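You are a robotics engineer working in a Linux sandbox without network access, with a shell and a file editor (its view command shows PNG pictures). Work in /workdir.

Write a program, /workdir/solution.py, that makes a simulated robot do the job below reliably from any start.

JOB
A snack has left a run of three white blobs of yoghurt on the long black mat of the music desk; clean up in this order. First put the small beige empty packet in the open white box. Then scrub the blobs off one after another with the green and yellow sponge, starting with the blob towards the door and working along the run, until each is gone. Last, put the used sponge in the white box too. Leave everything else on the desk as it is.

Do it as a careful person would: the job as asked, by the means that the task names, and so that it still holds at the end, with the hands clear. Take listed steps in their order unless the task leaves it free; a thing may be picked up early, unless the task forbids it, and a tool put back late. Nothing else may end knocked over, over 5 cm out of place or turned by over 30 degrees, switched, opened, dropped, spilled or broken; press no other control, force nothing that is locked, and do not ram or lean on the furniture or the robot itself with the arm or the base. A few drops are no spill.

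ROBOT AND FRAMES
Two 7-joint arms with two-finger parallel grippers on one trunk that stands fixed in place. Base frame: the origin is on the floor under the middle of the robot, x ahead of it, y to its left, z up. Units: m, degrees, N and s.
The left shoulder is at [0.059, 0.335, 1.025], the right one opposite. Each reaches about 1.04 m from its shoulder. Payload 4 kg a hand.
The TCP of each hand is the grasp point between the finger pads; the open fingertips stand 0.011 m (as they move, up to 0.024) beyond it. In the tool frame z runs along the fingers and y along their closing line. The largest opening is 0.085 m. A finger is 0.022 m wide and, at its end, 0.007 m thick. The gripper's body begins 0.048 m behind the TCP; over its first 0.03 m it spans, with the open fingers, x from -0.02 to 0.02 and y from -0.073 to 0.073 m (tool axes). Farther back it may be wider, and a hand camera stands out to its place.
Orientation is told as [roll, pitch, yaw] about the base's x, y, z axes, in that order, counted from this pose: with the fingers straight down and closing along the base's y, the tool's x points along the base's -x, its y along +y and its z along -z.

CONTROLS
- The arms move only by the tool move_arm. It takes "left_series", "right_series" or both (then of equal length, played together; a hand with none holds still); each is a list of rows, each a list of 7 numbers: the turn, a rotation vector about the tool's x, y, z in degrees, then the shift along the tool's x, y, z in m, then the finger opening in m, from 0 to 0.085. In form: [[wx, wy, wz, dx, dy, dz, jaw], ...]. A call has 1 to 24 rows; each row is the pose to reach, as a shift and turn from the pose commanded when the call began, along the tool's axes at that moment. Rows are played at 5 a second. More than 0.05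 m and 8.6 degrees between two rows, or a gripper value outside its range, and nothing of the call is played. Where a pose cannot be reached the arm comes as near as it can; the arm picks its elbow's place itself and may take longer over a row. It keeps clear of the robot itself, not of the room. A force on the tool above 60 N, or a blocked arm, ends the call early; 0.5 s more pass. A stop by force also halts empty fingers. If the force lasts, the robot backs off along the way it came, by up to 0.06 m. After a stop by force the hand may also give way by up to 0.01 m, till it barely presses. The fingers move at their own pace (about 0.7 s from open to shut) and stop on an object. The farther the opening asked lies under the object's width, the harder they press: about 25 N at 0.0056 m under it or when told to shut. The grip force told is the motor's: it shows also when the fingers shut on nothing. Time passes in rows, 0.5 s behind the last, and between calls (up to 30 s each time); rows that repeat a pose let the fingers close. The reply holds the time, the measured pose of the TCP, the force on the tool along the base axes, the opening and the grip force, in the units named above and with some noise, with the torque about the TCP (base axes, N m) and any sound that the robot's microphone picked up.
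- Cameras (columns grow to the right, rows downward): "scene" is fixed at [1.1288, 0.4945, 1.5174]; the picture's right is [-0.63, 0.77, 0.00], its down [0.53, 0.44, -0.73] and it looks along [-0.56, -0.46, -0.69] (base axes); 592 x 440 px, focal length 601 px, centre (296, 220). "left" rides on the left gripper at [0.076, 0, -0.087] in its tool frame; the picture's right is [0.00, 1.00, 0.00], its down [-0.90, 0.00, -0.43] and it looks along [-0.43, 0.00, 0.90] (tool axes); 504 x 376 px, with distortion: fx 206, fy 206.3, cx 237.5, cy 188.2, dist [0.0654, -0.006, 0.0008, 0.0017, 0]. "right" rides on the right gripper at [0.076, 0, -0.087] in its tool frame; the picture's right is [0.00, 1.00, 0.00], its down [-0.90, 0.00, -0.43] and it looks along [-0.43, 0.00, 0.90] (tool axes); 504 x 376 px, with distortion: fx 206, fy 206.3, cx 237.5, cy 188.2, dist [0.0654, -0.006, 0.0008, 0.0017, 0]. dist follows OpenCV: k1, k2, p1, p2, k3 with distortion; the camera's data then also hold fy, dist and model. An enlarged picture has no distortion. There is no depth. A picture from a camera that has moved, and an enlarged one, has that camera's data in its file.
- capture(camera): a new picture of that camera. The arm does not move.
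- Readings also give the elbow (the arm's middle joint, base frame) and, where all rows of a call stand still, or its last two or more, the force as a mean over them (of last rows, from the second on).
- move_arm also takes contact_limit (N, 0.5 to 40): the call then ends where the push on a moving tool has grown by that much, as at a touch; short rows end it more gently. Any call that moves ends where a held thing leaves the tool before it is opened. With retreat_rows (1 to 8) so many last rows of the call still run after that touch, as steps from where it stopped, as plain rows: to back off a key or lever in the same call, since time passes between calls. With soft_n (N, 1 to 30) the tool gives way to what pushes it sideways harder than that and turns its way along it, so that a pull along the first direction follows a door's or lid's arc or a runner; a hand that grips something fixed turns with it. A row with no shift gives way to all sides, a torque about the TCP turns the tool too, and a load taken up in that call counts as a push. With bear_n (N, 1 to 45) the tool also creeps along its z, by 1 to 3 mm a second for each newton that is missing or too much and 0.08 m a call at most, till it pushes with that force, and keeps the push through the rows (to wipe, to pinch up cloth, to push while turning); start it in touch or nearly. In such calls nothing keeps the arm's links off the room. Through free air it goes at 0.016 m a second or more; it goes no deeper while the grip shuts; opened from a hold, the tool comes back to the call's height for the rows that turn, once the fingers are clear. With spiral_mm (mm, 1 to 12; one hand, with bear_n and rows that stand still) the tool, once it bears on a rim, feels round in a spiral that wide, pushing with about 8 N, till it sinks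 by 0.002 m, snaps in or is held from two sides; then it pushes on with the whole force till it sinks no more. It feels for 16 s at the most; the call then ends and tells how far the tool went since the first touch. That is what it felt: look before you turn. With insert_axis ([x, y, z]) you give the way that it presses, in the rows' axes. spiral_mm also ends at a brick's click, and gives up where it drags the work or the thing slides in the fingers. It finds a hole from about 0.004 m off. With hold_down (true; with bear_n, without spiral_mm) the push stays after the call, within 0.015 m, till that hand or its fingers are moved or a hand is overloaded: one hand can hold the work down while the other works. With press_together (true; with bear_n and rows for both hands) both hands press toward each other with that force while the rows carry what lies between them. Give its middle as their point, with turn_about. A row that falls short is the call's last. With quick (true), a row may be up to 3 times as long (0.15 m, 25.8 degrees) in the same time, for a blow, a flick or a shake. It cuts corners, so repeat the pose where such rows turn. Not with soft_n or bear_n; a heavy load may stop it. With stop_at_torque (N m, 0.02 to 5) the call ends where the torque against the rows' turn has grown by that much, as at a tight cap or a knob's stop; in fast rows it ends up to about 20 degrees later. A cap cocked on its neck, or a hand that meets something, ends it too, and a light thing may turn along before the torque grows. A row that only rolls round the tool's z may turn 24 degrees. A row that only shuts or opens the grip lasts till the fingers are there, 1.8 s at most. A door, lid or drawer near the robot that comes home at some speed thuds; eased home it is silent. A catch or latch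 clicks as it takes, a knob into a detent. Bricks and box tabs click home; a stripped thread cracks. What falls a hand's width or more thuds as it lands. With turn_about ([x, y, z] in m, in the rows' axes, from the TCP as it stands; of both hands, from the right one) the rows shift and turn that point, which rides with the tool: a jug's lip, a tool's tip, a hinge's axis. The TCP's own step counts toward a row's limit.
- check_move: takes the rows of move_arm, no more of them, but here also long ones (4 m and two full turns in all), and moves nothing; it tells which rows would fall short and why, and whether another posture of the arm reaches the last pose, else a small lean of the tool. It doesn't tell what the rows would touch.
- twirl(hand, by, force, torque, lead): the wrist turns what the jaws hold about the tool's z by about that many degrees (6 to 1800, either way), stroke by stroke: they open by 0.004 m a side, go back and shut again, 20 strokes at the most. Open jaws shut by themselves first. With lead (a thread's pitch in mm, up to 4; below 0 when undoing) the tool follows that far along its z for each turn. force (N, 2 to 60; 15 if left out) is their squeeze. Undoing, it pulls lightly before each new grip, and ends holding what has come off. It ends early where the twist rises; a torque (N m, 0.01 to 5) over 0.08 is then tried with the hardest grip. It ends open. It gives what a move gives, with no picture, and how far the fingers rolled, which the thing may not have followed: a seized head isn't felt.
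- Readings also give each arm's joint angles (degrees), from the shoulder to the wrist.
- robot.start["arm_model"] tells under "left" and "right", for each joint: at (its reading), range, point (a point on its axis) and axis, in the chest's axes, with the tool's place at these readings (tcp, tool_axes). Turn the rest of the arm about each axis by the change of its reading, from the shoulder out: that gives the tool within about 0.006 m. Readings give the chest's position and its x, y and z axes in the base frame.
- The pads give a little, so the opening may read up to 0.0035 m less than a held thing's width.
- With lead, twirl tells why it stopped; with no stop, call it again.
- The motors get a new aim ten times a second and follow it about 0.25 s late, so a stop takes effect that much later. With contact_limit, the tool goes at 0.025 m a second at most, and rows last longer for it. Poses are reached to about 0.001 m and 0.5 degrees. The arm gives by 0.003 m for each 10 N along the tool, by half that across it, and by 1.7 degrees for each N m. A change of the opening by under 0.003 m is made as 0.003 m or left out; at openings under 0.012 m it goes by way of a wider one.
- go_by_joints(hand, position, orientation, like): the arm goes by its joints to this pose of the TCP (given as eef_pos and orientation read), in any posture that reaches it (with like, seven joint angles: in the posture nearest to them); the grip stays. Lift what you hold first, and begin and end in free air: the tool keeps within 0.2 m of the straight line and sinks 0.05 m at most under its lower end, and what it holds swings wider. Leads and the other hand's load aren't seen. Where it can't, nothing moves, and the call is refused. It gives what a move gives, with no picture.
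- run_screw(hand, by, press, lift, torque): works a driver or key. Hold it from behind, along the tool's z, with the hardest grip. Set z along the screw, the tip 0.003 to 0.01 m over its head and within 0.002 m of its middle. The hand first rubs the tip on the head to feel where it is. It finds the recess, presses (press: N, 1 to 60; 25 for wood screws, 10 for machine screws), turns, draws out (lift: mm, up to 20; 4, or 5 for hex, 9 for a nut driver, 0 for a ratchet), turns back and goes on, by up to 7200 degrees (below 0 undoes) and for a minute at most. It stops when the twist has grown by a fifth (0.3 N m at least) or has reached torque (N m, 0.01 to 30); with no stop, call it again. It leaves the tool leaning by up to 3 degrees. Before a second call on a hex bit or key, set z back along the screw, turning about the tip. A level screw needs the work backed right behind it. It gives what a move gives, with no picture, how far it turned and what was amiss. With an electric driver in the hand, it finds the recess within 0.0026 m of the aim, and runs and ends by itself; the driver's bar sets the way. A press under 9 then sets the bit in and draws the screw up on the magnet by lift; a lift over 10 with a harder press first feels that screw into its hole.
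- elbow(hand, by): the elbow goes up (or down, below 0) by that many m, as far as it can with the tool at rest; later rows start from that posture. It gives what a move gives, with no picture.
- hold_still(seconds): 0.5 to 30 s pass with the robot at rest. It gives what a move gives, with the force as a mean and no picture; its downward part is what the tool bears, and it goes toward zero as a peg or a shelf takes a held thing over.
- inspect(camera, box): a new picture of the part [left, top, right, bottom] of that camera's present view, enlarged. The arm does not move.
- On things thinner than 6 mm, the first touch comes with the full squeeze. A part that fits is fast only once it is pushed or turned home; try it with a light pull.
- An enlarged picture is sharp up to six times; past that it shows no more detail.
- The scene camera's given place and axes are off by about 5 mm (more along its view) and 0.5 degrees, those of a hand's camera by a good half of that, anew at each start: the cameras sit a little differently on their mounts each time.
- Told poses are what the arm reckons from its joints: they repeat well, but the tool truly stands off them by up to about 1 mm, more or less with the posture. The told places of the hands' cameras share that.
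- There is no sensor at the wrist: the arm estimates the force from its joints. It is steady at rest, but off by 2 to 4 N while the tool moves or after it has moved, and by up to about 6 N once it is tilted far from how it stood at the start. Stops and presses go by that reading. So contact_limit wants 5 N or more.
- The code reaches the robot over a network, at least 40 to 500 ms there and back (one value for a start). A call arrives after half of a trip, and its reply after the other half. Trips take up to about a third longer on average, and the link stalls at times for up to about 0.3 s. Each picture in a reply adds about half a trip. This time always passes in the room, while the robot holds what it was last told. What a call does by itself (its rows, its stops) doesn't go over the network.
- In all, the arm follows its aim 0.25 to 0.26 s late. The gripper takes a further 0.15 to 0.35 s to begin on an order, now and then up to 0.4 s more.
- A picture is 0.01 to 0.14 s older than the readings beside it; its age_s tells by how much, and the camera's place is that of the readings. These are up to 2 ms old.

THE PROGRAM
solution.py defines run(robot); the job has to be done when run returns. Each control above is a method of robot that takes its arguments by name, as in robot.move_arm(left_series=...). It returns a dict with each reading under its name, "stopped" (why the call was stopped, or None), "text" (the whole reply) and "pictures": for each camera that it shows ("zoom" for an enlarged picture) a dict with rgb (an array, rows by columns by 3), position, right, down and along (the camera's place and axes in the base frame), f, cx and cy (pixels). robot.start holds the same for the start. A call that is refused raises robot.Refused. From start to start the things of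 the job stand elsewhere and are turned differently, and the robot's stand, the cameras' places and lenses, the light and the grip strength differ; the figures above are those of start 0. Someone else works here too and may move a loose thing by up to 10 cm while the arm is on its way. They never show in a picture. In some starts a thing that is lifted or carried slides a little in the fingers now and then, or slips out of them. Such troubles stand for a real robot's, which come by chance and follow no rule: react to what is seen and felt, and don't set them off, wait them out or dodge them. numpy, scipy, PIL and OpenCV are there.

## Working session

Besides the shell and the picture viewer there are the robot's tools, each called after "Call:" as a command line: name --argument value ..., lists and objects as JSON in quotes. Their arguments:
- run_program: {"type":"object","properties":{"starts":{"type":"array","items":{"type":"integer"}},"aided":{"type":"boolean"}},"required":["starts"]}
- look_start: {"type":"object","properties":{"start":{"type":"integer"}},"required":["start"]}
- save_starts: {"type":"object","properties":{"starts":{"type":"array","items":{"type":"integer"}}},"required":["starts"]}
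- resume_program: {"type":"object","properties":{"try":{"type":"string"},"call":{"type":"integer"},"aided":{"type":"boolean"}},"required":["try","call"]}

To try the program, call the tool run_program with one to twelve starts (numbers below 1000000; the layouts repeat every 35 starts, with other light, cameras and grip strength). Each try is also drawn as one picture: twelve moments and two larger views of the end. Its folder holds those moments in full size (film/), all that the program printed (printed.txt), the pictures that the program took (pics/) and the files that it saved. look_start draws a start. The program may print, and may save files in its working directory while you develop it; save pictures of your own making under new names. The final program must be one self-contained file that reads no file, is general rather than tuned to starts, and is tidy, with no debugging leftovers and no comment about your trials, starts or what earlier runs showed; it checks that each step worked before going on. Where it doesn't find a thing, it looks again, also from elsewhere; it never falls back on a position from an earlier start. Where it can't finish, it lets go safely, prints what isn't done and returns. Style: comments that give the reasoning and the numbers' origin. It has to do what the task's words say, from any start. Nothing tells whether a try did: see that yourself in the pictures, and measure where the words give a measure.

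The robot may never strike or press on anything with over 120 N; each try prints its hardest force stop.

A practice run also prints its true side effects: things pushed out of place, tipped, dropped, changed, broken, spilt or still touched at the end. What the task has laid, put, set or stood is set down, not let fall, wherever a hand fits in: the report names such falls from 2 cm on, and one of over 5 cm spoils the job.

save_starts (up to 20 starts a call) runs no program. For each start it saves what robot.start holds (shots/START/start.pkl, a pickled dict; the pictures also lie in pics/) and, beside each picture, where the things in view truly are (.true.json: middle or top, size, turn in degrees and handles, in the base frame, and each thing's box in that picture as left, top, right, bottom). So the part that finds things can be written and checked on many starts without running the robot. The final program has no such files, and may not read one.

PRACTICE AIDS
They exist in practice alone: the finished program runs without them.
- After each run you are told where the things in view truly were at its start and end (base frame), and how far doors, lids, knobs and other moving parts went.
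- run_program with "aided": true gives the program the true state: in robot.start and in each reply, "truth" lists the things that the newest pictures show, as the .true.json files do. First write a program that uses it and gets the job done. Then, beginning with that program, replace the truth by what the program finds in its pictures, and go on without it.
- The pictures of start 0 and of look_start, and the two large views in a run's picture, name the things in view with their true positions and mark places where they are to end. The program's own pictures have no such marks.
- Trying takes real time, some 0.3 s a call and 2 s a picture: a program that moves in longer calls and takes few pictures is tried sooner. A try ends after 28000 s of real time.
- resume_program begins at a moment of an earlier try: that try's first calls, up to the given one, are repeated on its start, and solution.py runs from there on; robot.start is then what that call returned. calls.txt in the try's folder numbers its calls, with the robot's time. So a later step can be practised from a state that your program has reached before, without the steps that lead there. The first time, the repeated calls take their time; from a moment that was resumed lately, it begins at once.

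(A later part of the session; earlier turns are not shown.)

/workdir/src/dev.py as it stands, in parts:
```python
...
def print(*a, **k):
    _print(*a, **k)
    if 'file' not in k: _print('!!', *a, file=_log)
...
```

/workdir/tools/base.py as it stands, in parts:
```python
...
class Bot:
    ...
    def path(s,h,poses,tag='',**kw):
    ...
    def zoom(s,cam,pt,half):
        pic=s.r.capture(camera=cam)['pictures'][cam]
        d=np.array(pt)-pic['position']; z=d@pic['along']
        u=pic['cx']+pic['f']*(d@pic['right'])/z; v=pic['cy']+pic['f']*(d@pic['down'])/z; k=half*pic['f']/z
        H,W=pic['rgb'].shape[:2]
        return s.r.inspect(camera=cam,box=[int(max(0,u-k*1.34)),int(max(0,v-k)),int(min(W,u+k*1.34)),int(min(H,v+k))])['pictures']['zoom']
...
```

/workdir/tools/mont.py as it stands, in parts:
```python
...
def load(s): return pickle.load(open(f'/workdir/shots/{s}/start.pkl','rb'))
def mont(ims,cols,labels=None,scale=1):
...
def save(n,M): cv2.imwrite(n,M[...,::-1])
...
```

```bash
cd /workdir && sed -n 830,1250p solution.py
```

```text
class Job:
    """The steps. Each starts from what is held and seen, so that it can be begun again after a setback."""

    def __init__(self, robot):
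        self.robot, self.desk = robot, Desk()
        self.arms = self.worker, self.helper = Arm(robot, 'left'), Arm(robot, 'right')
        self.door = None  # the heading in which it lies
        self.stains = []  # the blobs, by their numbers, of which more than a few drops stayed

    def persist(self, step, *arguments):
        for _ in range(8):
            try:
                return step(*arguments)
            except Setback as setback:
                print(f'Trying again: {setback}.')
        raise Stuck('too many setbacks')

    # Looking

    def picture(self, arm, data=None):
        if data is None:
            data = self.robot.capture(camera=arm.name)['pictures'][arm.name]
        return Picture(arm, data, np.vstack([each.blocks(each.pose, 0.007) for each in self.arms]))

    def look(self, arm):
        self.desk.update(self.picture(arm), held=next((each.grip.kind for each in self.arms if each.grip), None))

    def travel(self, arm, goal):
        arm.travel(goal, self.desk.z + CRUISE)

    def park(self, arm):
        """Out of the other arm's way and clear of the desk."""
        place = np.array([0.52, 0.42 * arm.side, self.desk.z + 0.25, 180 * arm.side, 35, 0, OPEN])
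        if not arm.is_at(place, 0.01):
            self.travel(arm, place)

    def make_way(self, arm):
        self.park(next(each for each in self.arms if each is not arm))

    def look_down(self, arm, xy):
        """At a pitch of 25 the camera looks straight down; 0.27 over the mat it sees 0.25 to either side."""
        self.make_way(arm)
        front = self.desk.bounds[0, 0] + 0.04
        if arm.grip:
            # A load hides what lies under it, so the look is from the side, and from lower down in case it slips.
            place, jaw = (front + 0.01, xy[1] - 0.17 * arm.side, self.desk.z + 0.12), arm.grip.shut
        else:
            place, jaw = (max(xy[0] - 0.04, front), xy[1], self.desk.z + 0.16), OPEN
        self.travel(arm, np.array([*place, 180 * arm.side, 28, 0, jaw]))
        self.look(arm)

    def search(self, kind):
        """Unless it is known where the thing lies, looks for it along the mat, nearest to the hands first."""
        (front, right), (back, left) = self.desk.bounds
        active = min(self.arms, key=lambda arm: arm.pose[2])
        places = sorted(np.linspace(right + 0.1, left - 0.1, 7), key=lambda y: abs(y - active.pose[1]))
        for x, y in product((front + 0.09, back - 0.06), places):
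            if kind in self.desk.things:
                break
            arm = next((arm for arm in self.arms if arm.grip), None) or max(self.arms, key=lambda arm: arm.side * y)
            # A loaded hand looks only from places that it can reach over the mat.
            if not arm.grip or arm.side * y > 0:
                self.look_down(arm, (x, y))

    def locate(self, kind):
        self.search(kind)
        if kind not in self.desk.things:
            raise Stuck(f'the {kind.name} is nowhere to be seen on the mat')
        return self.desk.things[kind]

    def locate_all(self):
        """Looks for all that is not held, so that the hands can keep clear of it. Without the box nothing goes."""
        for kind in (BOX, SPONGE, PACKET):
            if all(arm.grip is None or arm.grip.kind is not kind for arm in self.arms):
                self.search(kind)
        self.locate(BOX)

    def find_door(self):
        """Tilts a hand up from its upright start so that its camera looks across the desk, then to either side."""
        for yaw, arm in product((0, -40, 40), self.arms[::-1]):
            self.travel(arm, np.array([0.5, 0.3 * arm.side, 1.15, yaw, -45, 0, OPEN]))
            self.door = self.picture(arm).door()
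            if self.door is not None:
                return
        raise Stuck('the door is nowhere to be seen')

    def turn_hand(self, arm):
        """Turns the hand half round. That way it can lean to reach out, with its camera on top and clear of things."""
        for x, y, z in ((0.58, 0.22, 1.02), (0.52, 0.32, 1.08), (0.46, 0.42, 1.08)):
            try:
                return arm.swing(np.array([x, y * arm.side, z, 180 * arm.side, 35, 0, OPEN]))
            except self.robot.Refused:
                self.travel(arm, np.array([0.5, (y + 0.05) * arm.side, 1.1, 0, 0, 0, OPEN]))
        raise Stuck(f'the {arm.name} hand cannot be turned round')

    def survey(self):
        """Maps the desk, calibrates the cameras, puts the blobs in order and gives the hands their roles."""
        desk, pictures = self.desk, []
        for x, y in ((0.58, 0.22), (0.64, 0.15), (0.52, 0.30)):
            for arm in self.arms:
                self.travel(arm, np.array([x, y * arm.side, 1.02, 180 * arm.side, 35, 0, OPEN]))
                pictures.append(self.picture(arm))
            if desk.survey(pictures):
                break
        else:
            raise Stuck('no mat with three blobs is to be seen')
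        calibrate(pictures, desk)
        desk.survey(pictures)
        # Close pictures with the hand turned tell a camera's shift on its mount from a shift of the blobs.
        close = []
        for arm, yaws in zip(self.arms[::-1], ((110,), (190, 100))):
            self.make_way(arm)
            for yaw in arm.side * np.array(yaws):
                xy = np.mean(desk.blobs, axis=0) + 0.055 * heading(yaw)
                self.travel(arm, np.array([*xy, desk.z + 0.12, yaw, 30, 0, OPEN]))
                close.append(self.picture(arm))
        calibrate(pictures + close, desk)
        if not desk.survey(pictures):
            raise Stuck('the pictures disagree on the blobs')
        for picture in pictures + close:
            desk.update(picture)
        run = max((a - b for a, b in combinations(desk.blobs, 2)), key=np.linalg.norm)
        desk.blobs.sort(key=lambda blob: -np.sign(run @ self.door) * (blob @ run))
        if self.locate(BOX).xy[1] < np.mean(desk.blobs, axis=0)[1]:
            self.helper, self.worker = self.arms

    # Moving things

    def pick(self, arm, grip, pose):
        """Takes the thing, with one look from above it and one more before the fingers close."""
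        kind, planned = grip.kind, self.desk.things[grip.kind]
        self.make_way(arm)
        self.travel(arm, with_jaw(pose, grip.wide))
        self.look(arm)
        block = self.desk.things.get(kind)
        if block is None or block.off(planned) > 0.008 or BOX not in self.desk.things:
            raise Setback(f'the {kind.name} or the box is not where it was')
        pose = grip.pose(block.xy, pose[3] + (block.yaw - planned.yaw + 90) % 180 - 90, block.foot)
        if self.desk.hand_clearance(with_jaw(pose, grip.wide), but=[kind]) < 0:
            raise Setback(f'something is in the way of the {kind.name}')
        self.travel(arm, with_jaw(pose, grip.wide))
        del self.desk.things[kind]
        if arm.lower(pose) > 0.004:
            raise Setback(f'the fingers met something above the {kind.name}')
        # A thing that leans fits no outline from so near; whether it is there, the fingers will tell.
        seen = self.desk.view(self.picture(arm)).find(kind)
        if seen is not None and np.linalg.norm(seen.xy - block.xy) > 0.015:
            raise Setback(f'the {kind.name} moved while the hand came down')
        arm.close(grip)
        self.travel(arm, arm.aim)

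    def put(self, arm, plan):
        """Sets the load down as plan() says, which is asked again after a look from above; tells if it got there."""
        down, free = plan()
        for _ in range(3):
            self.travel(arm, down)
            self.look(arm)
            down, free = plan()
            if np.linalg.norm((down - arm.aim)[:2]) < 0.015:
                break
        self.travel(arm, down)
        kind = arm.grip.kind
        # A load that has slid down in the fingers touches early; one that lands on the box's rim, 0.04 early.
        if arm.lower(shifted(down, z=-0.001)) > 0.022:
            self.travel(arm, down)
            return False
        arm.release(with_jaw(arm.aim + free - down, free[6]))
        if kind.soft:
            self.shed(arm, kind)
        self.travel(arm, arm.aim)
        return True

    def shed(self, arm, kind):
        """Foam can cling to a pad. Sliding the open fingers to and fro strips it off, against a wall if need be."""
        rest = arm.aim
        way = [rest]
        # The slide towards the wrist rises by 15 mm, so that a sponge that hangs on lets go from low down.
        for length, rise in ((-0.020, 0), (0.032, 0.015)):
            ends = (shifted(rest, share * length * heading(rest[3]), rise) for share in (1, 0.75, 0.5))
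            end = next((pose for pose in ends if self.desk.hand_clearance(pose, but=[PACKET]) > 0.002
                        and arm.stretch(pose) < REACH), shifted(rest, z=rise))
            way += [*line(way[-1], end, 0.01), end]
        for _ in range(3):
            arm.play(way)
            self.travel(arm, arm.aim)
            # Only if it has stayed behind does it show the outline of a flat block on the ground.
            block = self.desk.view(self.picture(arm)).find(kind)
            if block is not None and block.size == kind.size:
                return
            # What stops the fingers on their way back lies under them, and so does not hang on them either.
            if arm.lower(rest) > 0.01:
                return

    def lay_down(self, arm):
        """Lays the arm's load on a free place of the mat, ready for the worker."""
        def plan():
            self.locate_all()
            pose = self.desk.relay(arm, arm.grip, self.worker)
            if pose is None:
                raise Stuck(f'there is no free place for the {arm.grip.kind.name}')
            return pose, with_jaw(pose, arm.grip.wide)

        done = self.put(arm, plan)
        self.look(arm)
        if not done:
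            raise Setback(f'the {arm.grip.kind.name} met something on its way down to the mat')

    def choose_grasp(self, kind):
        """The best grasp: a lasting one of the worker's, or at a cost one by which either hand passes the thing on."""
        self.locate_all()
        desk, block = self.desk, self.locate(kind)
        direct = desk.lasting_grasp(self.worker, kind, block)
        options = [(cost + 4, arm, grip, pose)
                   for arm in self.arms for cost, grip, pose in desk.grasps(arm, kind, block)]
        for cost, arm, grip, pose in sorted(options, key=lambda option: option[0]):
            if direct and direct[0] <= cost:
                break
            if desk.relay(arm, grip, self.worker) is not None:
                return arm, grip, pose
        if direct:
            return self.worker, *direct[1:]
        raise Stuck(f'neither hand can take the {kind.name} where it lies')

    def fetch(self, kind):
        """Gets the thing into the worker's hand, in a grip that suits the rest of the job."""
        for _ in range(3):
            if not any(arm.grip for arm in self.arms):
                self.pick(*self.choose_grasp(kind))
            if self.worker.grip and self.desk.suits(self.worker, self.worker.grip):
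                return
            self.lay_down(next(arm for arm in self.arms if arm.grip))
        raise Setback(f'the {kind.name} does not come to lie well')

    def stowed(self, kind):
        self.locate(kind)
        self.locate(BOX)
        return kind in self.desk.things and self.desk.in_box(kind)

    def stow(self, kind):
        """Puts the thing in the box, and looks whether it lies there."""
        def plan():
            self.locate_all()
            poses = self.desk.stowing(self.worker, self.worker.grip)
            if poses is None:
                raise Stuck(f'the hand cannot get into the box with the {kind.name}')
            return poses

        if not any(arm.grip for arm in self.arms) and self.stowed(kind):
            return
        self.fetch(kind)
        self.make_way(self.worker)
        if kind is SPONGE:
            # Held over the box, it would hide too much of it.
            self.look_down(self.worker, self.locate(BOX).xy)
        done = self.put(self.worker, plan)
        self.look_down(self.worker, self.locate(BOX).xy)
        if not done:
            # Either the box or the load was not where it was thought to be. That look and a new grip mend both.
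            self.lay_down(self.worker)
        if not self.stowed(kind):
            raise Setback(f'the {kind.name} does not lie in the box')

    # Scrubbing

    def watch(self, blob):
        """Sets the helper beside the run, low enough to see under the lifted sponge; returns a way to look."""
        helper, yaw = self.helper, 110 * self.helper.side
        self.travel(helper, np.array([*blob + 0.25 * heading(yaw), self.desk.z + 0.09, yaw, 55, 0, OPEN]))
        picture = self.picture(helper)
        area = Block(blob, 0, (6 * BLOB_RADIUS, 6 * BLOB_RADIUS, 0), self.desk.z)
        pixels = np.clip(picture.pixels(area.vertices()), 0, picture.rgb.shape[1::-1])
        box = [int(value) for value in (*np.maximum(pixels.min(0) - 6, 0), *pixels.max(0))]
        return lambda: self.picture(helper, self.robot.inspect(camera=helper.name, box=box)['pictures']['zoom'])

    def rub(self, ring, depth):
        """Rubs the sponge round the ring, pressed down by that depth, and lifts it out of the helper's view."""
        worker, middle = self.worker, np.mean(ring, axis=0)
        self.travel(worker, middle)
        # The foam is the spring that sets the force: 3 mm give 5 to 10 N. It is coming down as it starts to circle.
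        way = line(worker.aim, shifted(middle, z=0.010), 0.02) + [shifted(pose, z=-depth) for pose in ring * 4]
        stopped = worker.play(way[:24])
        self.travel(worker, np.r_[self.desk.blobs[0] + (0, 0.03 * worker.side), middle[2:]])
        if stopped:
            raise Setback(f'the scrubbing was stopped ({stopped})')

    def scrub(self, number):
        """Scrubs the first blob that is left, then what remains of it, till the helper sees no more."""
        blob, *spared = self.desk.blobs
        self.fetch(SPONGE)
        self.look(self.worker)
        self.locate(BOX)
        close_up = self.watch(blob)
        spot, depth, area = blob, 0.003, np.inf
        for _ in range(6):
            ring = self.desk.stroke(self.worker, self.worker.grip, spot, spared)
            if ring is None:
                break
            self.rub(ring, depth)
            left = self.desk.residue(close_up(), blob, spared)
            before, area = area, len(left)
            if not area:
                break
            if area > 0.7 * before:
                depth = min(depth + 0.0015, 0.006)
            # Next comes the middle of as much as the sponge covers at once.
            together = np.linalg.norm(left[::3, None] - left, axis=2) < BLOB_RADIUS
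            spot = left[together[together.sum(1).argmax()]].mean(0)
        if area == np.inf:
            raise Setback(f'the sponge cannot get at blob {number}')
        # In square mm, a drop is some 5 and a blob 1300.
        if area > 30:
            self.stains.append(number)
        self.desk.blobs.pop(0)

    def leave(self):
        """Sets down what is still held, where it can, and takes both hands away."""
        for arm in sorted(self.arms, key=lambda arm: arm.grip is None):
            if arm.grip:
                try:
                    self.lay_down(arm)
                except (Setback, Stuck):
                    if arm.grip:
                        arm.lower(shifted(arm.aim, z=self.desk.z - arm.blocks(arm.aim)[..., 2].min()))
                        arm.release(with_jaw(arm.aim, arm.grip.loose))
            if abs(arm.aim[3]) > 60:
                self.park(arm)


def run(robot):
    job = Job(robot)
    steps = [('find the door', job.find_door),
             *((f'turn the {arm.name} hand round', job.turn_hand, arm) for arm in job.arms[::-1]),
             ('look over the desk', job.survey),
             ('put the packet in the box', job.stow, PACKET),
             *((f'scrub off blob {number}', job.scrub, number) for number in (1, 2, 3)),
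             ('put the sponge in the box', job.stow, SPONGE)]
    try:
        while steps:
            job.persist(*steps[0][1:])
            steps.pop(0)
    except Exception as reason:  # whatever it was, the load has to be set down and the hands taken away
        print(f'Giving up: {reason}.')
    undone = [f'scrub off the rest of blob {number}' for number in job.stains] + [step[0] for step in steps]
    try:
        job.persist(job.leave)
    except (Stuck, robot.Refused):
        undone.append('take the hands away')
    print(f'Not done: {"; ".join(undone)}.' if undone else 'The desk is clean.')
```

```bash
cd /workdir && ls runs/029_start53 runs/029_start53/film runs/029_start53/pics | head -150; cat runs/029_start53/printed.txt; cat mk.sh; ls tools
```

```text
runs/029_start53:
calls.txt
film
film.png
pics
printed.txt
solution.py

runs/029_start53/film:
00_0s.png
01_24s.png
02_48s.png
03_59s.png
04_71s.png
05_83s.png
06_100s.png
07_116s.png
08_133s.png
09_156s.png
10_190s.png
11_210s.png

runs/029_start53/pics:
000_left.json
000_left.png
000_right.json
000_right.png
000_scene.json
000_scene.png
002_right.json
002_right.png
008_left.json
008_left.png
010_right.json
010_right.png
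014_right.json
014_right.png
018_left.json
018_left.png
020_left.json
020_left.png
024_right.json
024_right.png
028_right.json
028_right.png
033_right.json
033_right.png
040_right.json
040_right.png
044_left.json
044_left.png
048_left.json
048_left.png
054_left.json
054_left.png
062_left.json
062_left.png
064_left.json
064_left.png
068_left.json
068_left.png
071_left.json
071_left.png
074_right.json
074_right.png
079_zoom.json
079_zoom.png
085_zoom.json
085_zoom.png
086_left.json
086_left.png
088_right.json
088_right.png
093_zoom.json
093_zoom.png
098_zoom.json
098_zoom.png
099_left.json
099_left.png
101_right.json
101_right.png
106_zoom.json
106_zoom.png
109_left.json
109_left.png
112_left.json
112_left.png
119_left.json
119_left.png
122_left.json
122_left.png
The desk is clean.
#!/bin/sh
cd /workdir && python3 -m py_compile src/main.py && if [ "$1" = final ]; then cp src/main.py solution.py; else cat src/main.py src/dev.py > solution.py; fi
base.py
ends.py
flat.py
fp.py
geo.py
last.py
lg.sh
looks.py
mc.py
mont.py
offline.py
plan.py
zm.py
```

```bash
cd /workdir && python3 - <<'E'
import sys,glob,cv2,numpy as np
sys.path.insert(0,'tools'); import mont
r='runs/029_start53'
a=cv2.imread(r+'/film/00_0s.png')[...,::-1]; b=cv2.imread(r+'/film/11_210s.png')[...,::-1]
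ims=[cv2.resize(i[200:330,210:390],None,fx=3,fy=3,interpolation=cv2.INTER_CUBIC) for i in (a,b)]
lab=['start','end']
for f in sorted(glob.glob(r+'/pics/*zoom.png')):
    im=cv2.imread(f)[...,::-1]; ims.append(cv2.resize(im,(540,390))); lab.append(f[-12:-4])
for f in ('109_left','122_left'):
    im=cv2.imread(r+'/pics/'+f+'.png')[...,::-1]; ims.append(cv2.resize(im,(540,390))); lab.append(f)
mont.save('view/b.png',mont.mont(ims,3,lab))
E
```

```text
(no output)
```

View /workdir/view/b.png

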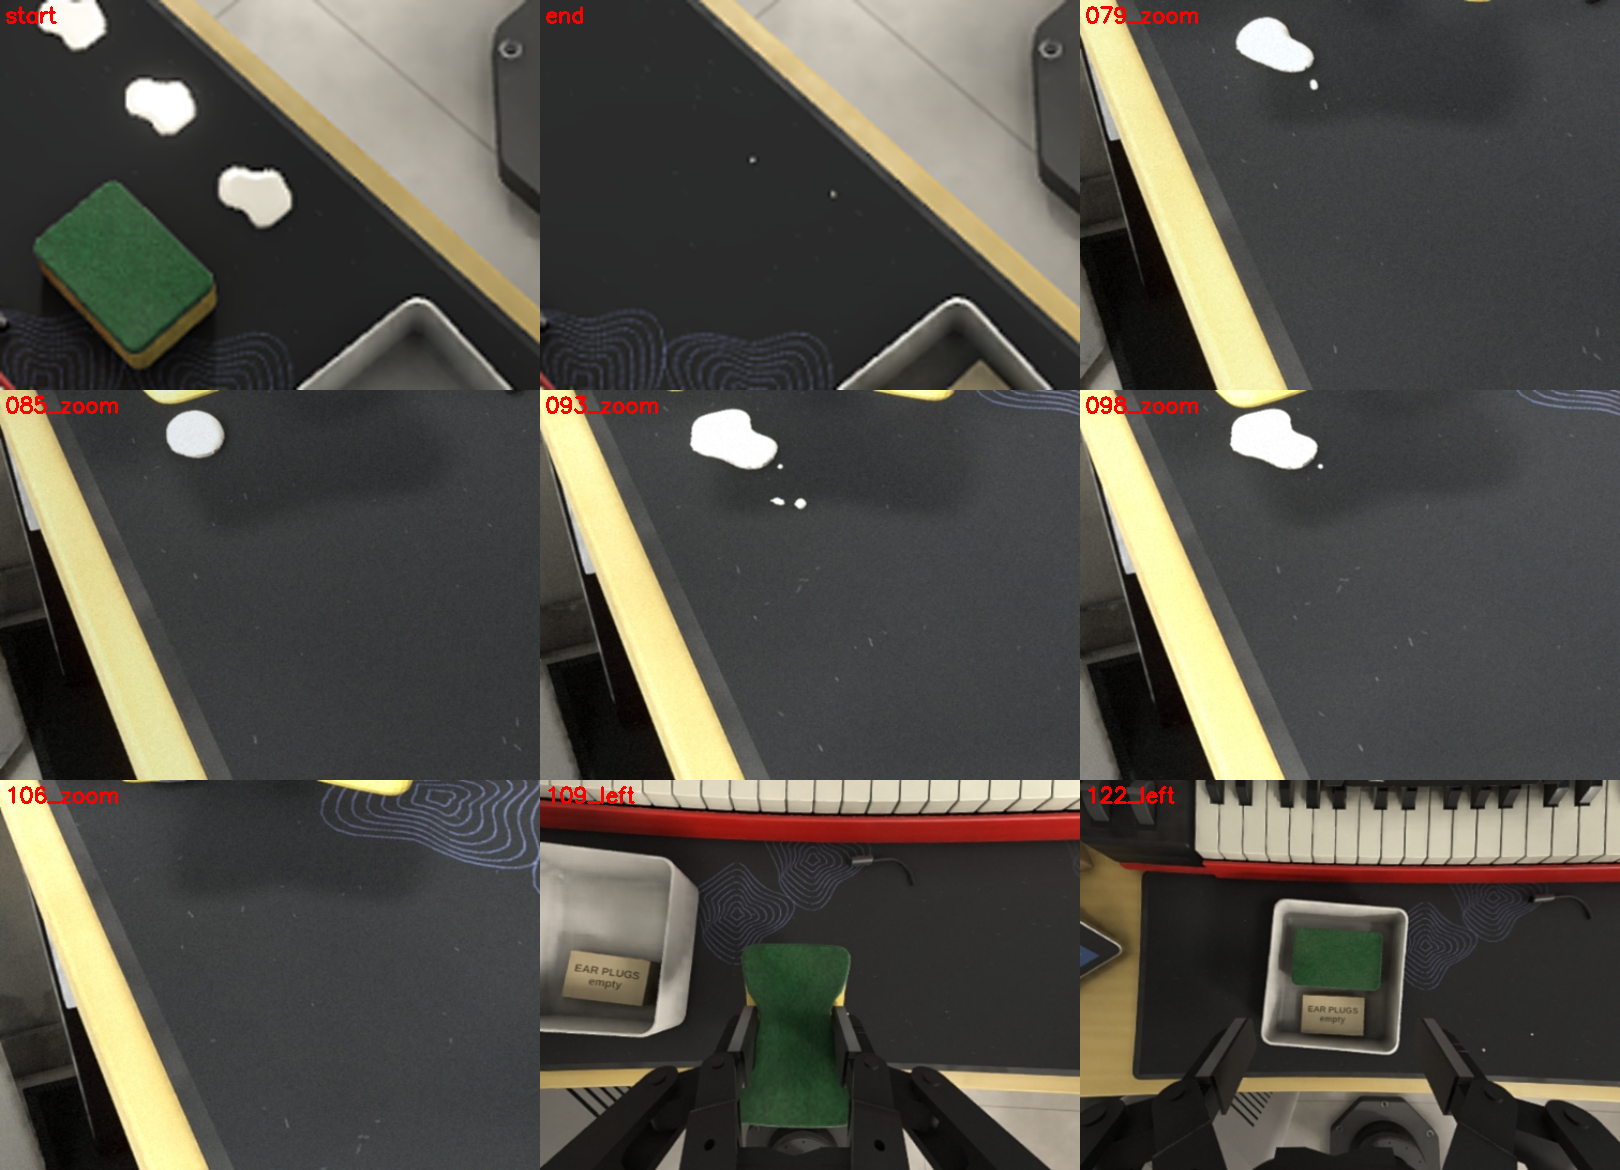

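```bash
cd /workdir && python3 - <<'E'
import sys,glob,cv2,json,numpy as np
r='runs/029_start53'
def cam(n):
    d=json.load(open(f'{r}/pics/{n}.json')); return d
def ray(d,u,v):
    K=np.array([[d['f'],0,d['cx']-.5],[0,d.get('fy',d['f']),d['cy']-.5],[0,0,1]])
    p=cv2.undistortPoints(np.array([[[u,v]]],float),K,np.array(d.get('dist',[0]*5),float))[0,0]
    A=np.array([d['right'],d['down'],d['along']]); w=np.r_[p,1]@A; e=np.array(d['position'])
    return e+w*(0.754-e[2])/w[2]
def proj(d,P):
    K=np.array([[d['f'],0,d['cx']-.5],[0,d.get('fy',d['f']),d['cy']-.5],[0,0,1]])
    A=np.array([d['right'],d['down'],d['along']]); q=A@(P-np.array(d['position']))
    return cv2.projectPoints(q[None],np.zeros(3),np.zeros(3),K,np.array(d.get('dist',[0]*5),float))[0][0,0]
d=cam('122_left'); print(d.keys())
pts=[ray(d,(x-1080)*504/540,(y-780)*376/390) for x,y in ((1484,1050),(1532,1034))]
print(pts)
for n in ('079_zoom','085_zoom','093_zoom','098_zoom','101_right','106_zoom','109_left','112_left'):
    d=cam(n); im=cv2.imread(f'{r}/pics/{n}.png'); print(n,im.shape,[proj(d,p).round() for p in pts])
d=cam('010_right'); im=cv2.imread(f'{r}/pics/010_right.png')
E
sed -n 70,125p runs/029_start53/calls.txt | cut -c1-170; ls shots | head -50; cat shots/18/pics/*scene*.true.json 2>/dev/null | head -c 1500
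```

```text
dict_keys(['position', 'right', 'down', 'along', 'f', 'cx', 'cy', 'fy', 'dist', 'model', 'age_s'])
[array([0.647813  , 0.03308988, 0.754     ]), array([ 0.66824985, -0.02066291,  0.754     ])]
079_zoom (376, 504, 3) [array([ 68., -55.]), array([136.,  -9.])]
085_zoom (376, 504, 3) [array([ 68., -55.]), array([137.,  -9.])]
093_zoom (376, 504, 3) [array([115.,  41.]), array([195.,  98.])]
098_zoom (376, 504, 3) [array([115.,  41.]), array([195.,  98.])]
101_right (376, 504, 3) [array([220.,  91.]), array([246., 111.])]
106_zoom (376, 504, 3) [array([177., 159.]), array([273., 233.])]
109_left (376, 504, 3) [array([241., 244.]), array([289., 225.])]
112_left (376, 504, 3) [array([364.,  34.]), array([342., -22.])]
70 150.6 s move_arm
71 156.1 s move_arm
72 158.7 s move_arm
73 158.9 s inspect
74 160.3 s move_arm
75 165.9 s move_arm
76 167.8 s move_arm
77 168.0 s inspect
78 168.3 s capture
79 169.8 s move_arm
80 170.0 s capture
81 172.2 s move_arm
82 177.7 s move_arm
83 180.3 s move_arm
84 180.5 s inspect
85 184.0 s move_arm
86 185.5 s move_arm
87 185.7 s capture
88 189.6 s move_arm
89 189.8 s capture
90 191.1 s move_arm
91 194.5 s move_arm
92 196.4 s move_arm
93 199.7 s move_arm
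94 201.2 s move_arm
95 201.4 s capture
96 202.5 s move_arm
97 206.8 s move_arm
98 207.0 s capture
99 209.7 s move_arm
0
1
10
11
12
13
14
15
16
17
18
19
2
20
21
22
23
24
25
26
27
28
29
3
30
31
32
33
34
35
36
37
38
39
4
5
6
7
8
9
{"time_s": 0.0, "things": [{"name": "empty packet", "centre": [0.704, -0.249, 0.761], "size": [0.07, 0.044, 0.016], "yaw": 7.0, "tilt": 0, "foot_top_z": [0.753, 0.769], "box": [128, 248, 170, 293]}, {"name": "storage box", "centre": [0.74, 0.209, 0.778], "size": [0.15, 0.135, 0.05], "yaw": 175.0, "tilt": 0, "foot_top_z": [0.753, 0.803], "box": [369, 302, 491, 438]}, {"name": "sponge", "centre": [0.765, 0.01, 0.769], "corners": [[0.795, -0.035, 0.756], [0.795, 0.055, 0.756], [0.735, 0.055, 0.756], [0.735, -0.035, 0.782]], "top_z": 0.785, "box": [253, 315, 327, 378]}, {"name": "cooler power button", "centre": [0.363, 0.439, 0.76], "handles": [[0.363, 0.439, 0.762]], "moves": "slides", "axis": [0.0, 0.0, -1.0], "now": -0.0, "shut_open": [0.0, 0.001]}, {"name": "desk mat", "centre": [0.744, -0.006, 0.751], "size": [0.893, 0.254, 0.003], "yaw": -90.0, "tilt": 0, "foot_top_z": [0.75, 0.753], "box": [0, 205, 592, 440]}, {"name": "cooler speed button", "centre": [0.331, 0.468, 0.76], "handles": [[0.331, 0.468, 0.762]], "moves": "slides", "axis": [0.0, 0.0, -1.0], "now": -0.0, "shut_open": [0.0, 0.001]}, {"name": "microphone", "centre": [0.944, 0.216, 0.945], "handles": [[0.922, 0.205, 0.93]], "moves": "turns", "axis": [-0.14, 0.99, 0.0], "pivot": [0.961, 0.223, 0.955], "now": 0.0, "shut_open": [0.0, 60.0], "box": [389, 420, 439, 440]}]}
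```

```bash
cd /workdir && cat > tools/specks.py <<'E'
import sys,glob,cv2,json,numpy as np
sys.path.insert(0,'/workdir/tools'); import mont
ims=[];lab=[]
for r in sorted(glob.glob(f'/workdir/runs/{sys.argv[1]}_*')):
    d=json.load(open(r+'/pics/000_scene.json')); fs=sorted(glob.glob(r+'/film/*.png'))
    K=np.array([[d['f'],0,d['cx']-.5],[0,d.get('fy',d['f']),d['cy']-.5],[0,0,1]])
    A=np.array([d['right'],d['down'],d['along']]); e=np.array(d['position']); c=0.0009
    H=K@A@np.column_stack([(0,-c,0),(-c,0,0),np.array([0.80,0.24,0.753])-e])
    pair=[cv2.warpPerspective(cv2.imread(f)[...,::-1],H,(540,230),flags=cv2.INTER_CUBIC|cv2.WARP_INVERSE_MAP) for f in (fs[0],fs[-1])]
    ims.append(np.vstack([cv2.resize(pair[0],(540,230))[90:],pair[1]])); lab.append(r.split('start')[1])
mont.save('/workdir/view/a.png',mont.mont(ims,3,lab))
E
python3 tools/specks.py 029
```

```text
(no output)
```

View /workdir/view/a.png

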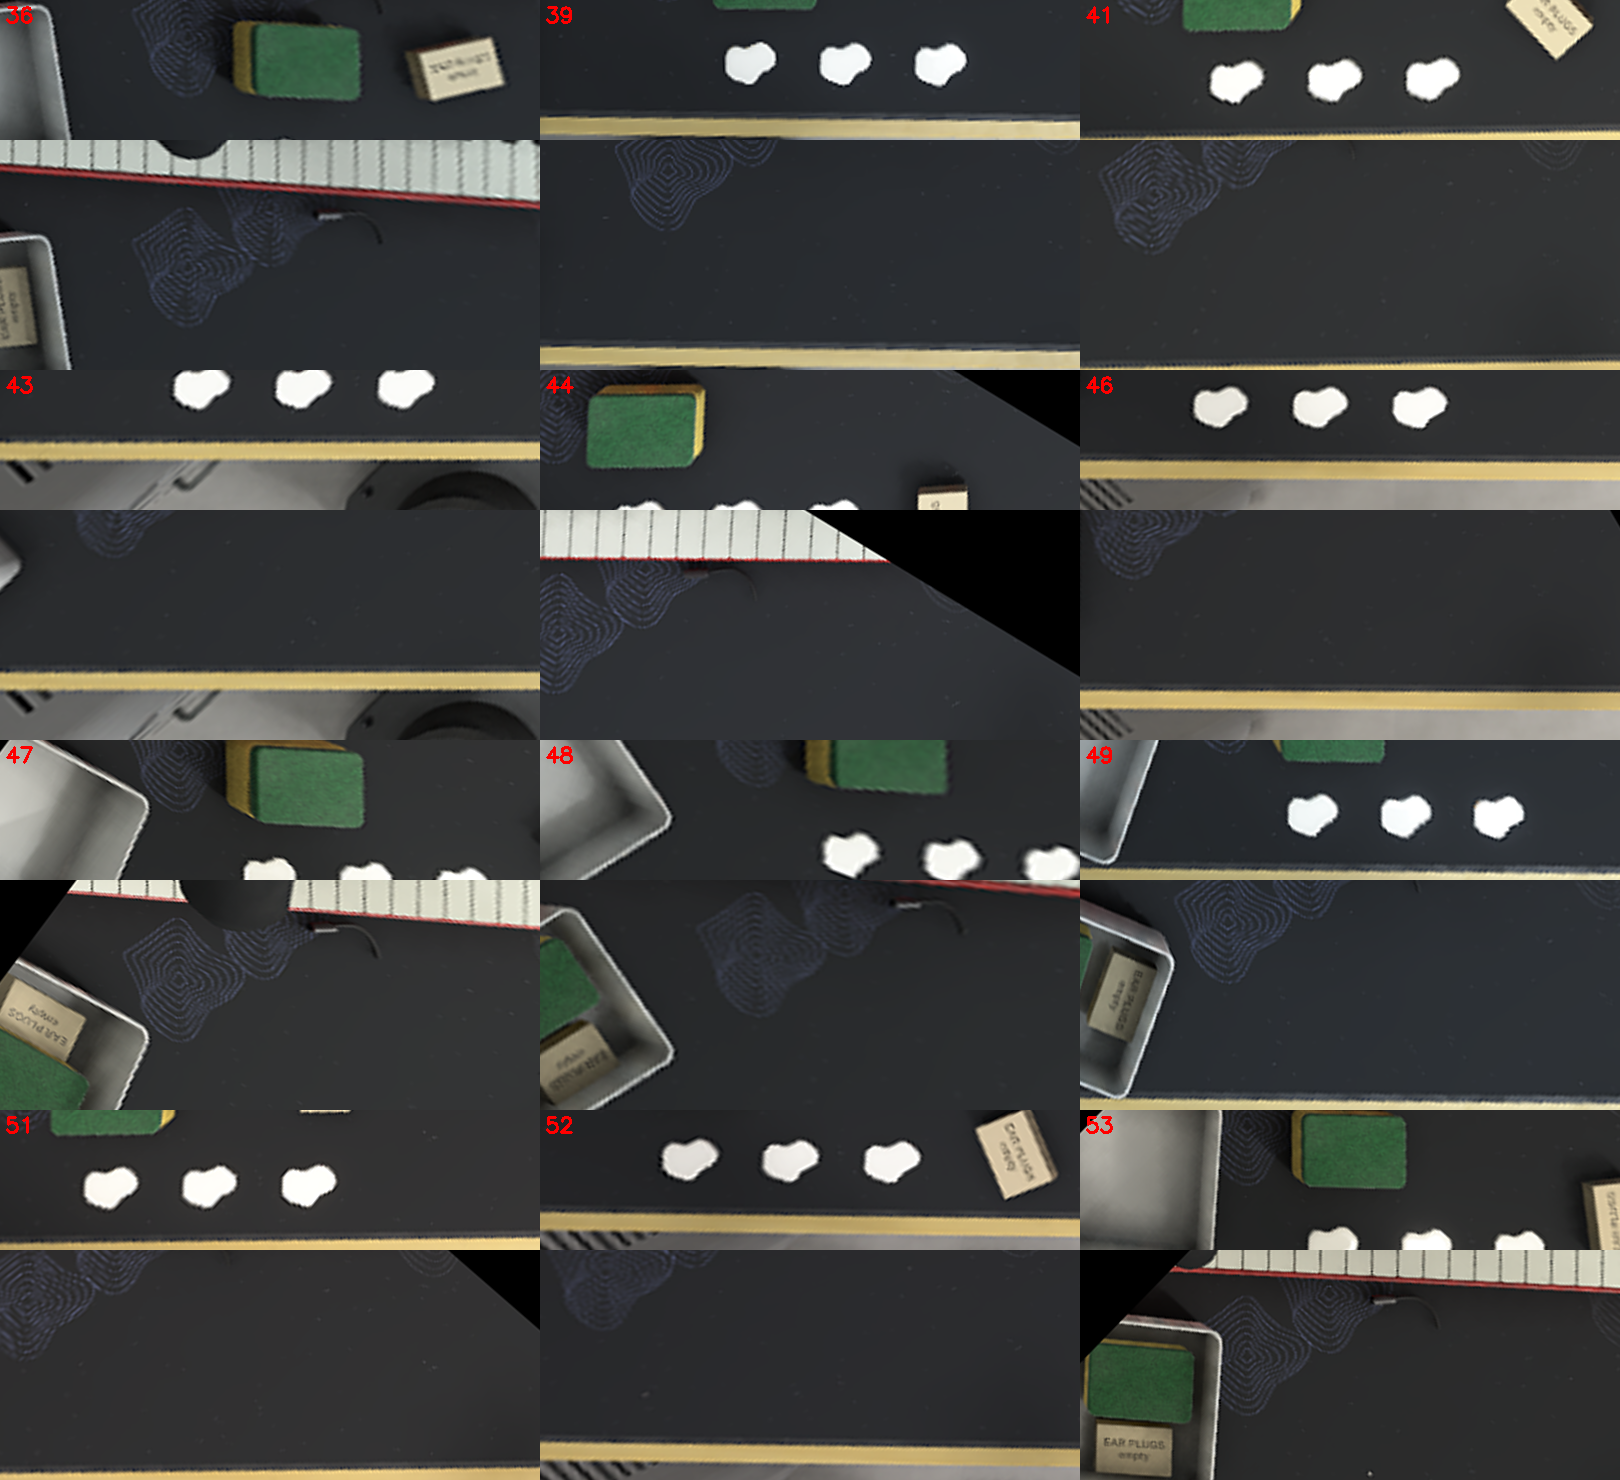

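```bash
cd /workdir && cat > tools/specks.py <<'E'
import sys,glob,cv2,json,numpy as np
sys.path.insert(0,'/workdir/tools'); import mont
ims=[];lab=[]
for r in sorted(glob.glob(f'/workdir/runs/{sys.argv[1]}_*')):
    d=json.load(open(r+'/pics/000_scene.json')); fs=sorted(glob.glob(r+'/film/*.png'))
    K=np.array([[d['f'],0,d['cx']-.5],[0,d.get('fy',d['f']),d['cy']-.5],[0,0,1]])
    A=np.array([d['right'],d['down'],d['along']]); e=np.array(d['position'])
    def flat(f,x,y,c,size):
        H=K@A@np.column_stack([(0,-c,0),(-c,0,0),np.array([x,y,0.753])-e])
        return cv2.warpPerspective(cv2.imread(f)[...,::-1],H,size,flags=cv2.INTER_CUBIC|cv2.WARP_INVERSE_MAP)
    a,b=(flat(f,0.85,0.35,0.001,(700,300)).astype(int) for f in (fs[0],fs[-1]))
    m=((a.min(2)>170)&(b.max(2)<90)&(np.ptp(a,axis=2)<30)).astype(np.uint8)
    n,l,s,cen=cv2.connectedComponentsWithStats(cv2.morphologyEx(m,cv2.MORPH_OPEN,np.ones((9,9))))
    cs=[cen[i] for i in range(1,n) if 800<s[i,4]<2000]
    u,v=np.median(cs,0); x,y=0.85-v*.001,0.35-u*.001
    pair=[flat(f,x+0.09,y+0.216,0.0008,(540,190)) for f in (fs[0],fs[-1])]
    ims.append(np.vstack([pair[0][70:150],pair[1]])); lab.append(r.split('start')[1])
mont.save('/workdir/view/a.png',mont.mont(ims,3,lab))
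E
python3 tools/specks.py 029
```

```text
(no output)
```

View /workdir/view/a.png

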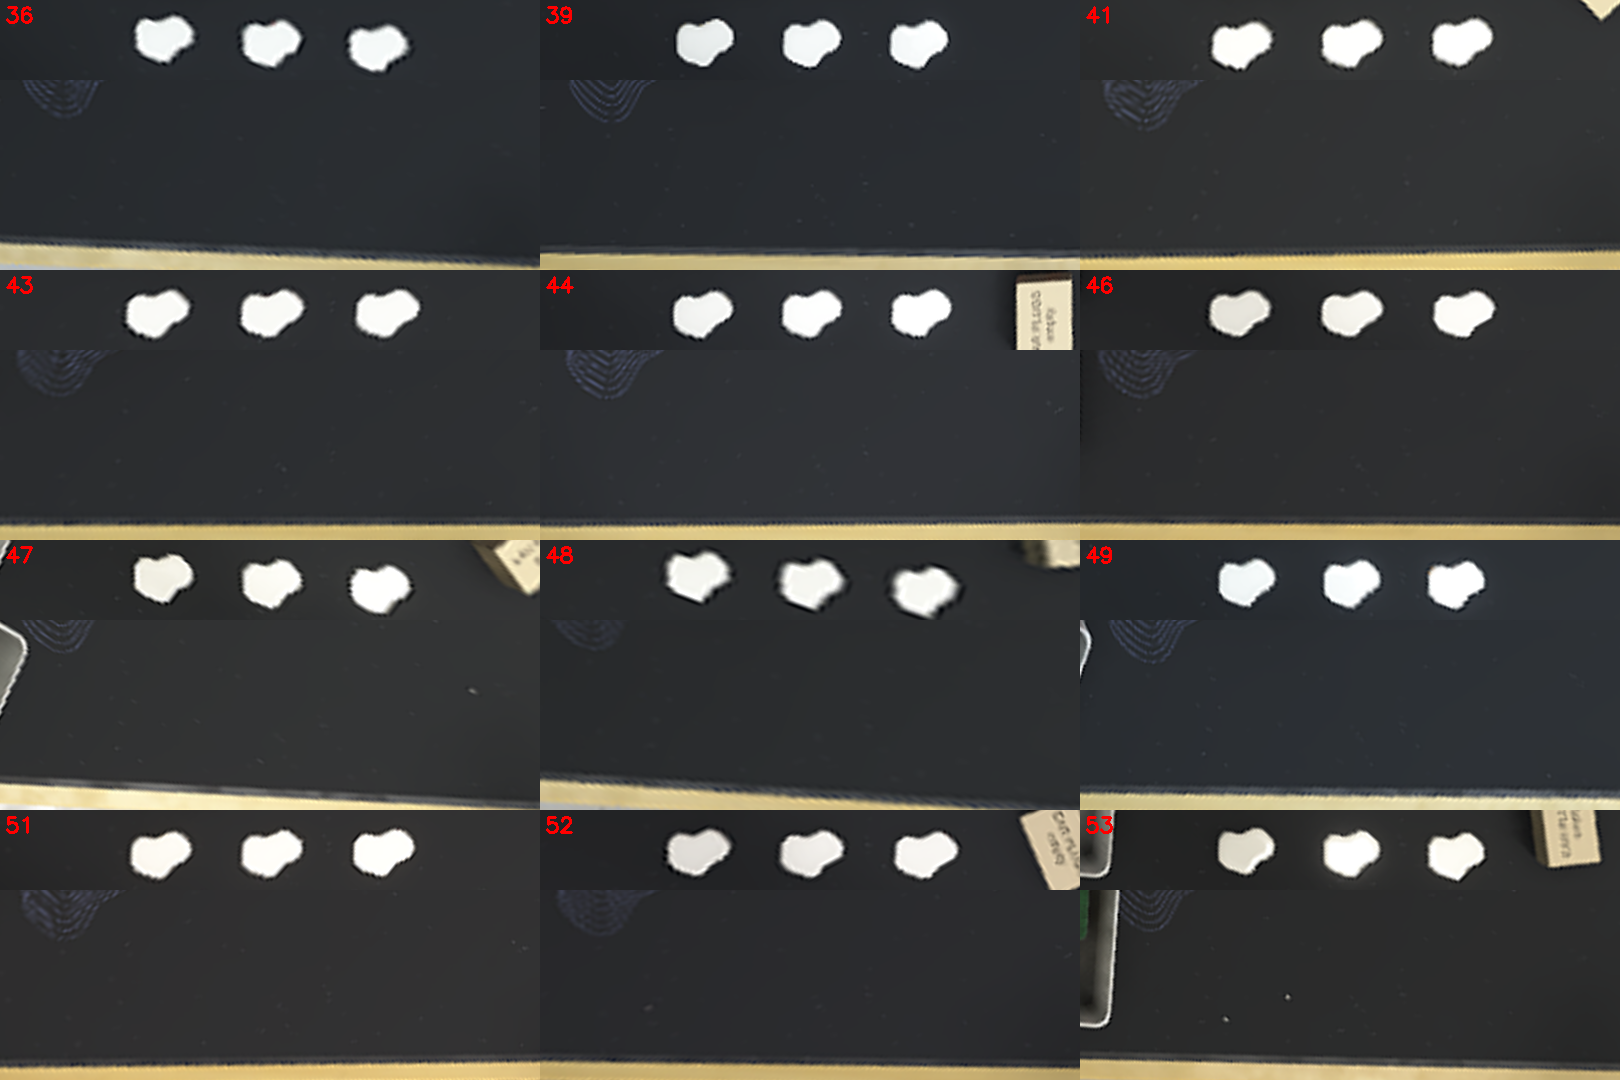

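```bash
cd /workdir && python3 - <<'E'
import sys,glob,cv2,json,numpy as np
sys.path.insert(0,'/workdir/tools'); import mont
r='runs/029_start47'
d=json.load(open(r+'/pics/000_scene.json')); fs=sorted(glob.glob(r+'/film/*.png'))
K=np.array([[d['f'],0,d['cx']-.5],[0,d.get('fy',d['f']),d['cy']-.5],[0,0,1]])
A=np.array([d['right'],d['down'],d['along']]); e=np.array(d['position'])
c=0.0006
H=K@A@np.column_stack([(0,-c,0),(-c,0,0),np.array([0.72,-0.08,0.753])-e])
ims=[np.clip(1.6*cv2.warpPerspective(cv2.imread(f)[...,::-1],H,(380,220),flags=cv2.INTER_CUBIC|cv2.WARP_INVERSE_MAP),0,255).astype(np.uint8) for f in fs]
mont.save('/workdir/view/b.png',mont.mont(ims,4,[f.split('/')[-1] for f in fs]))
E
```

```text
(no output)
```

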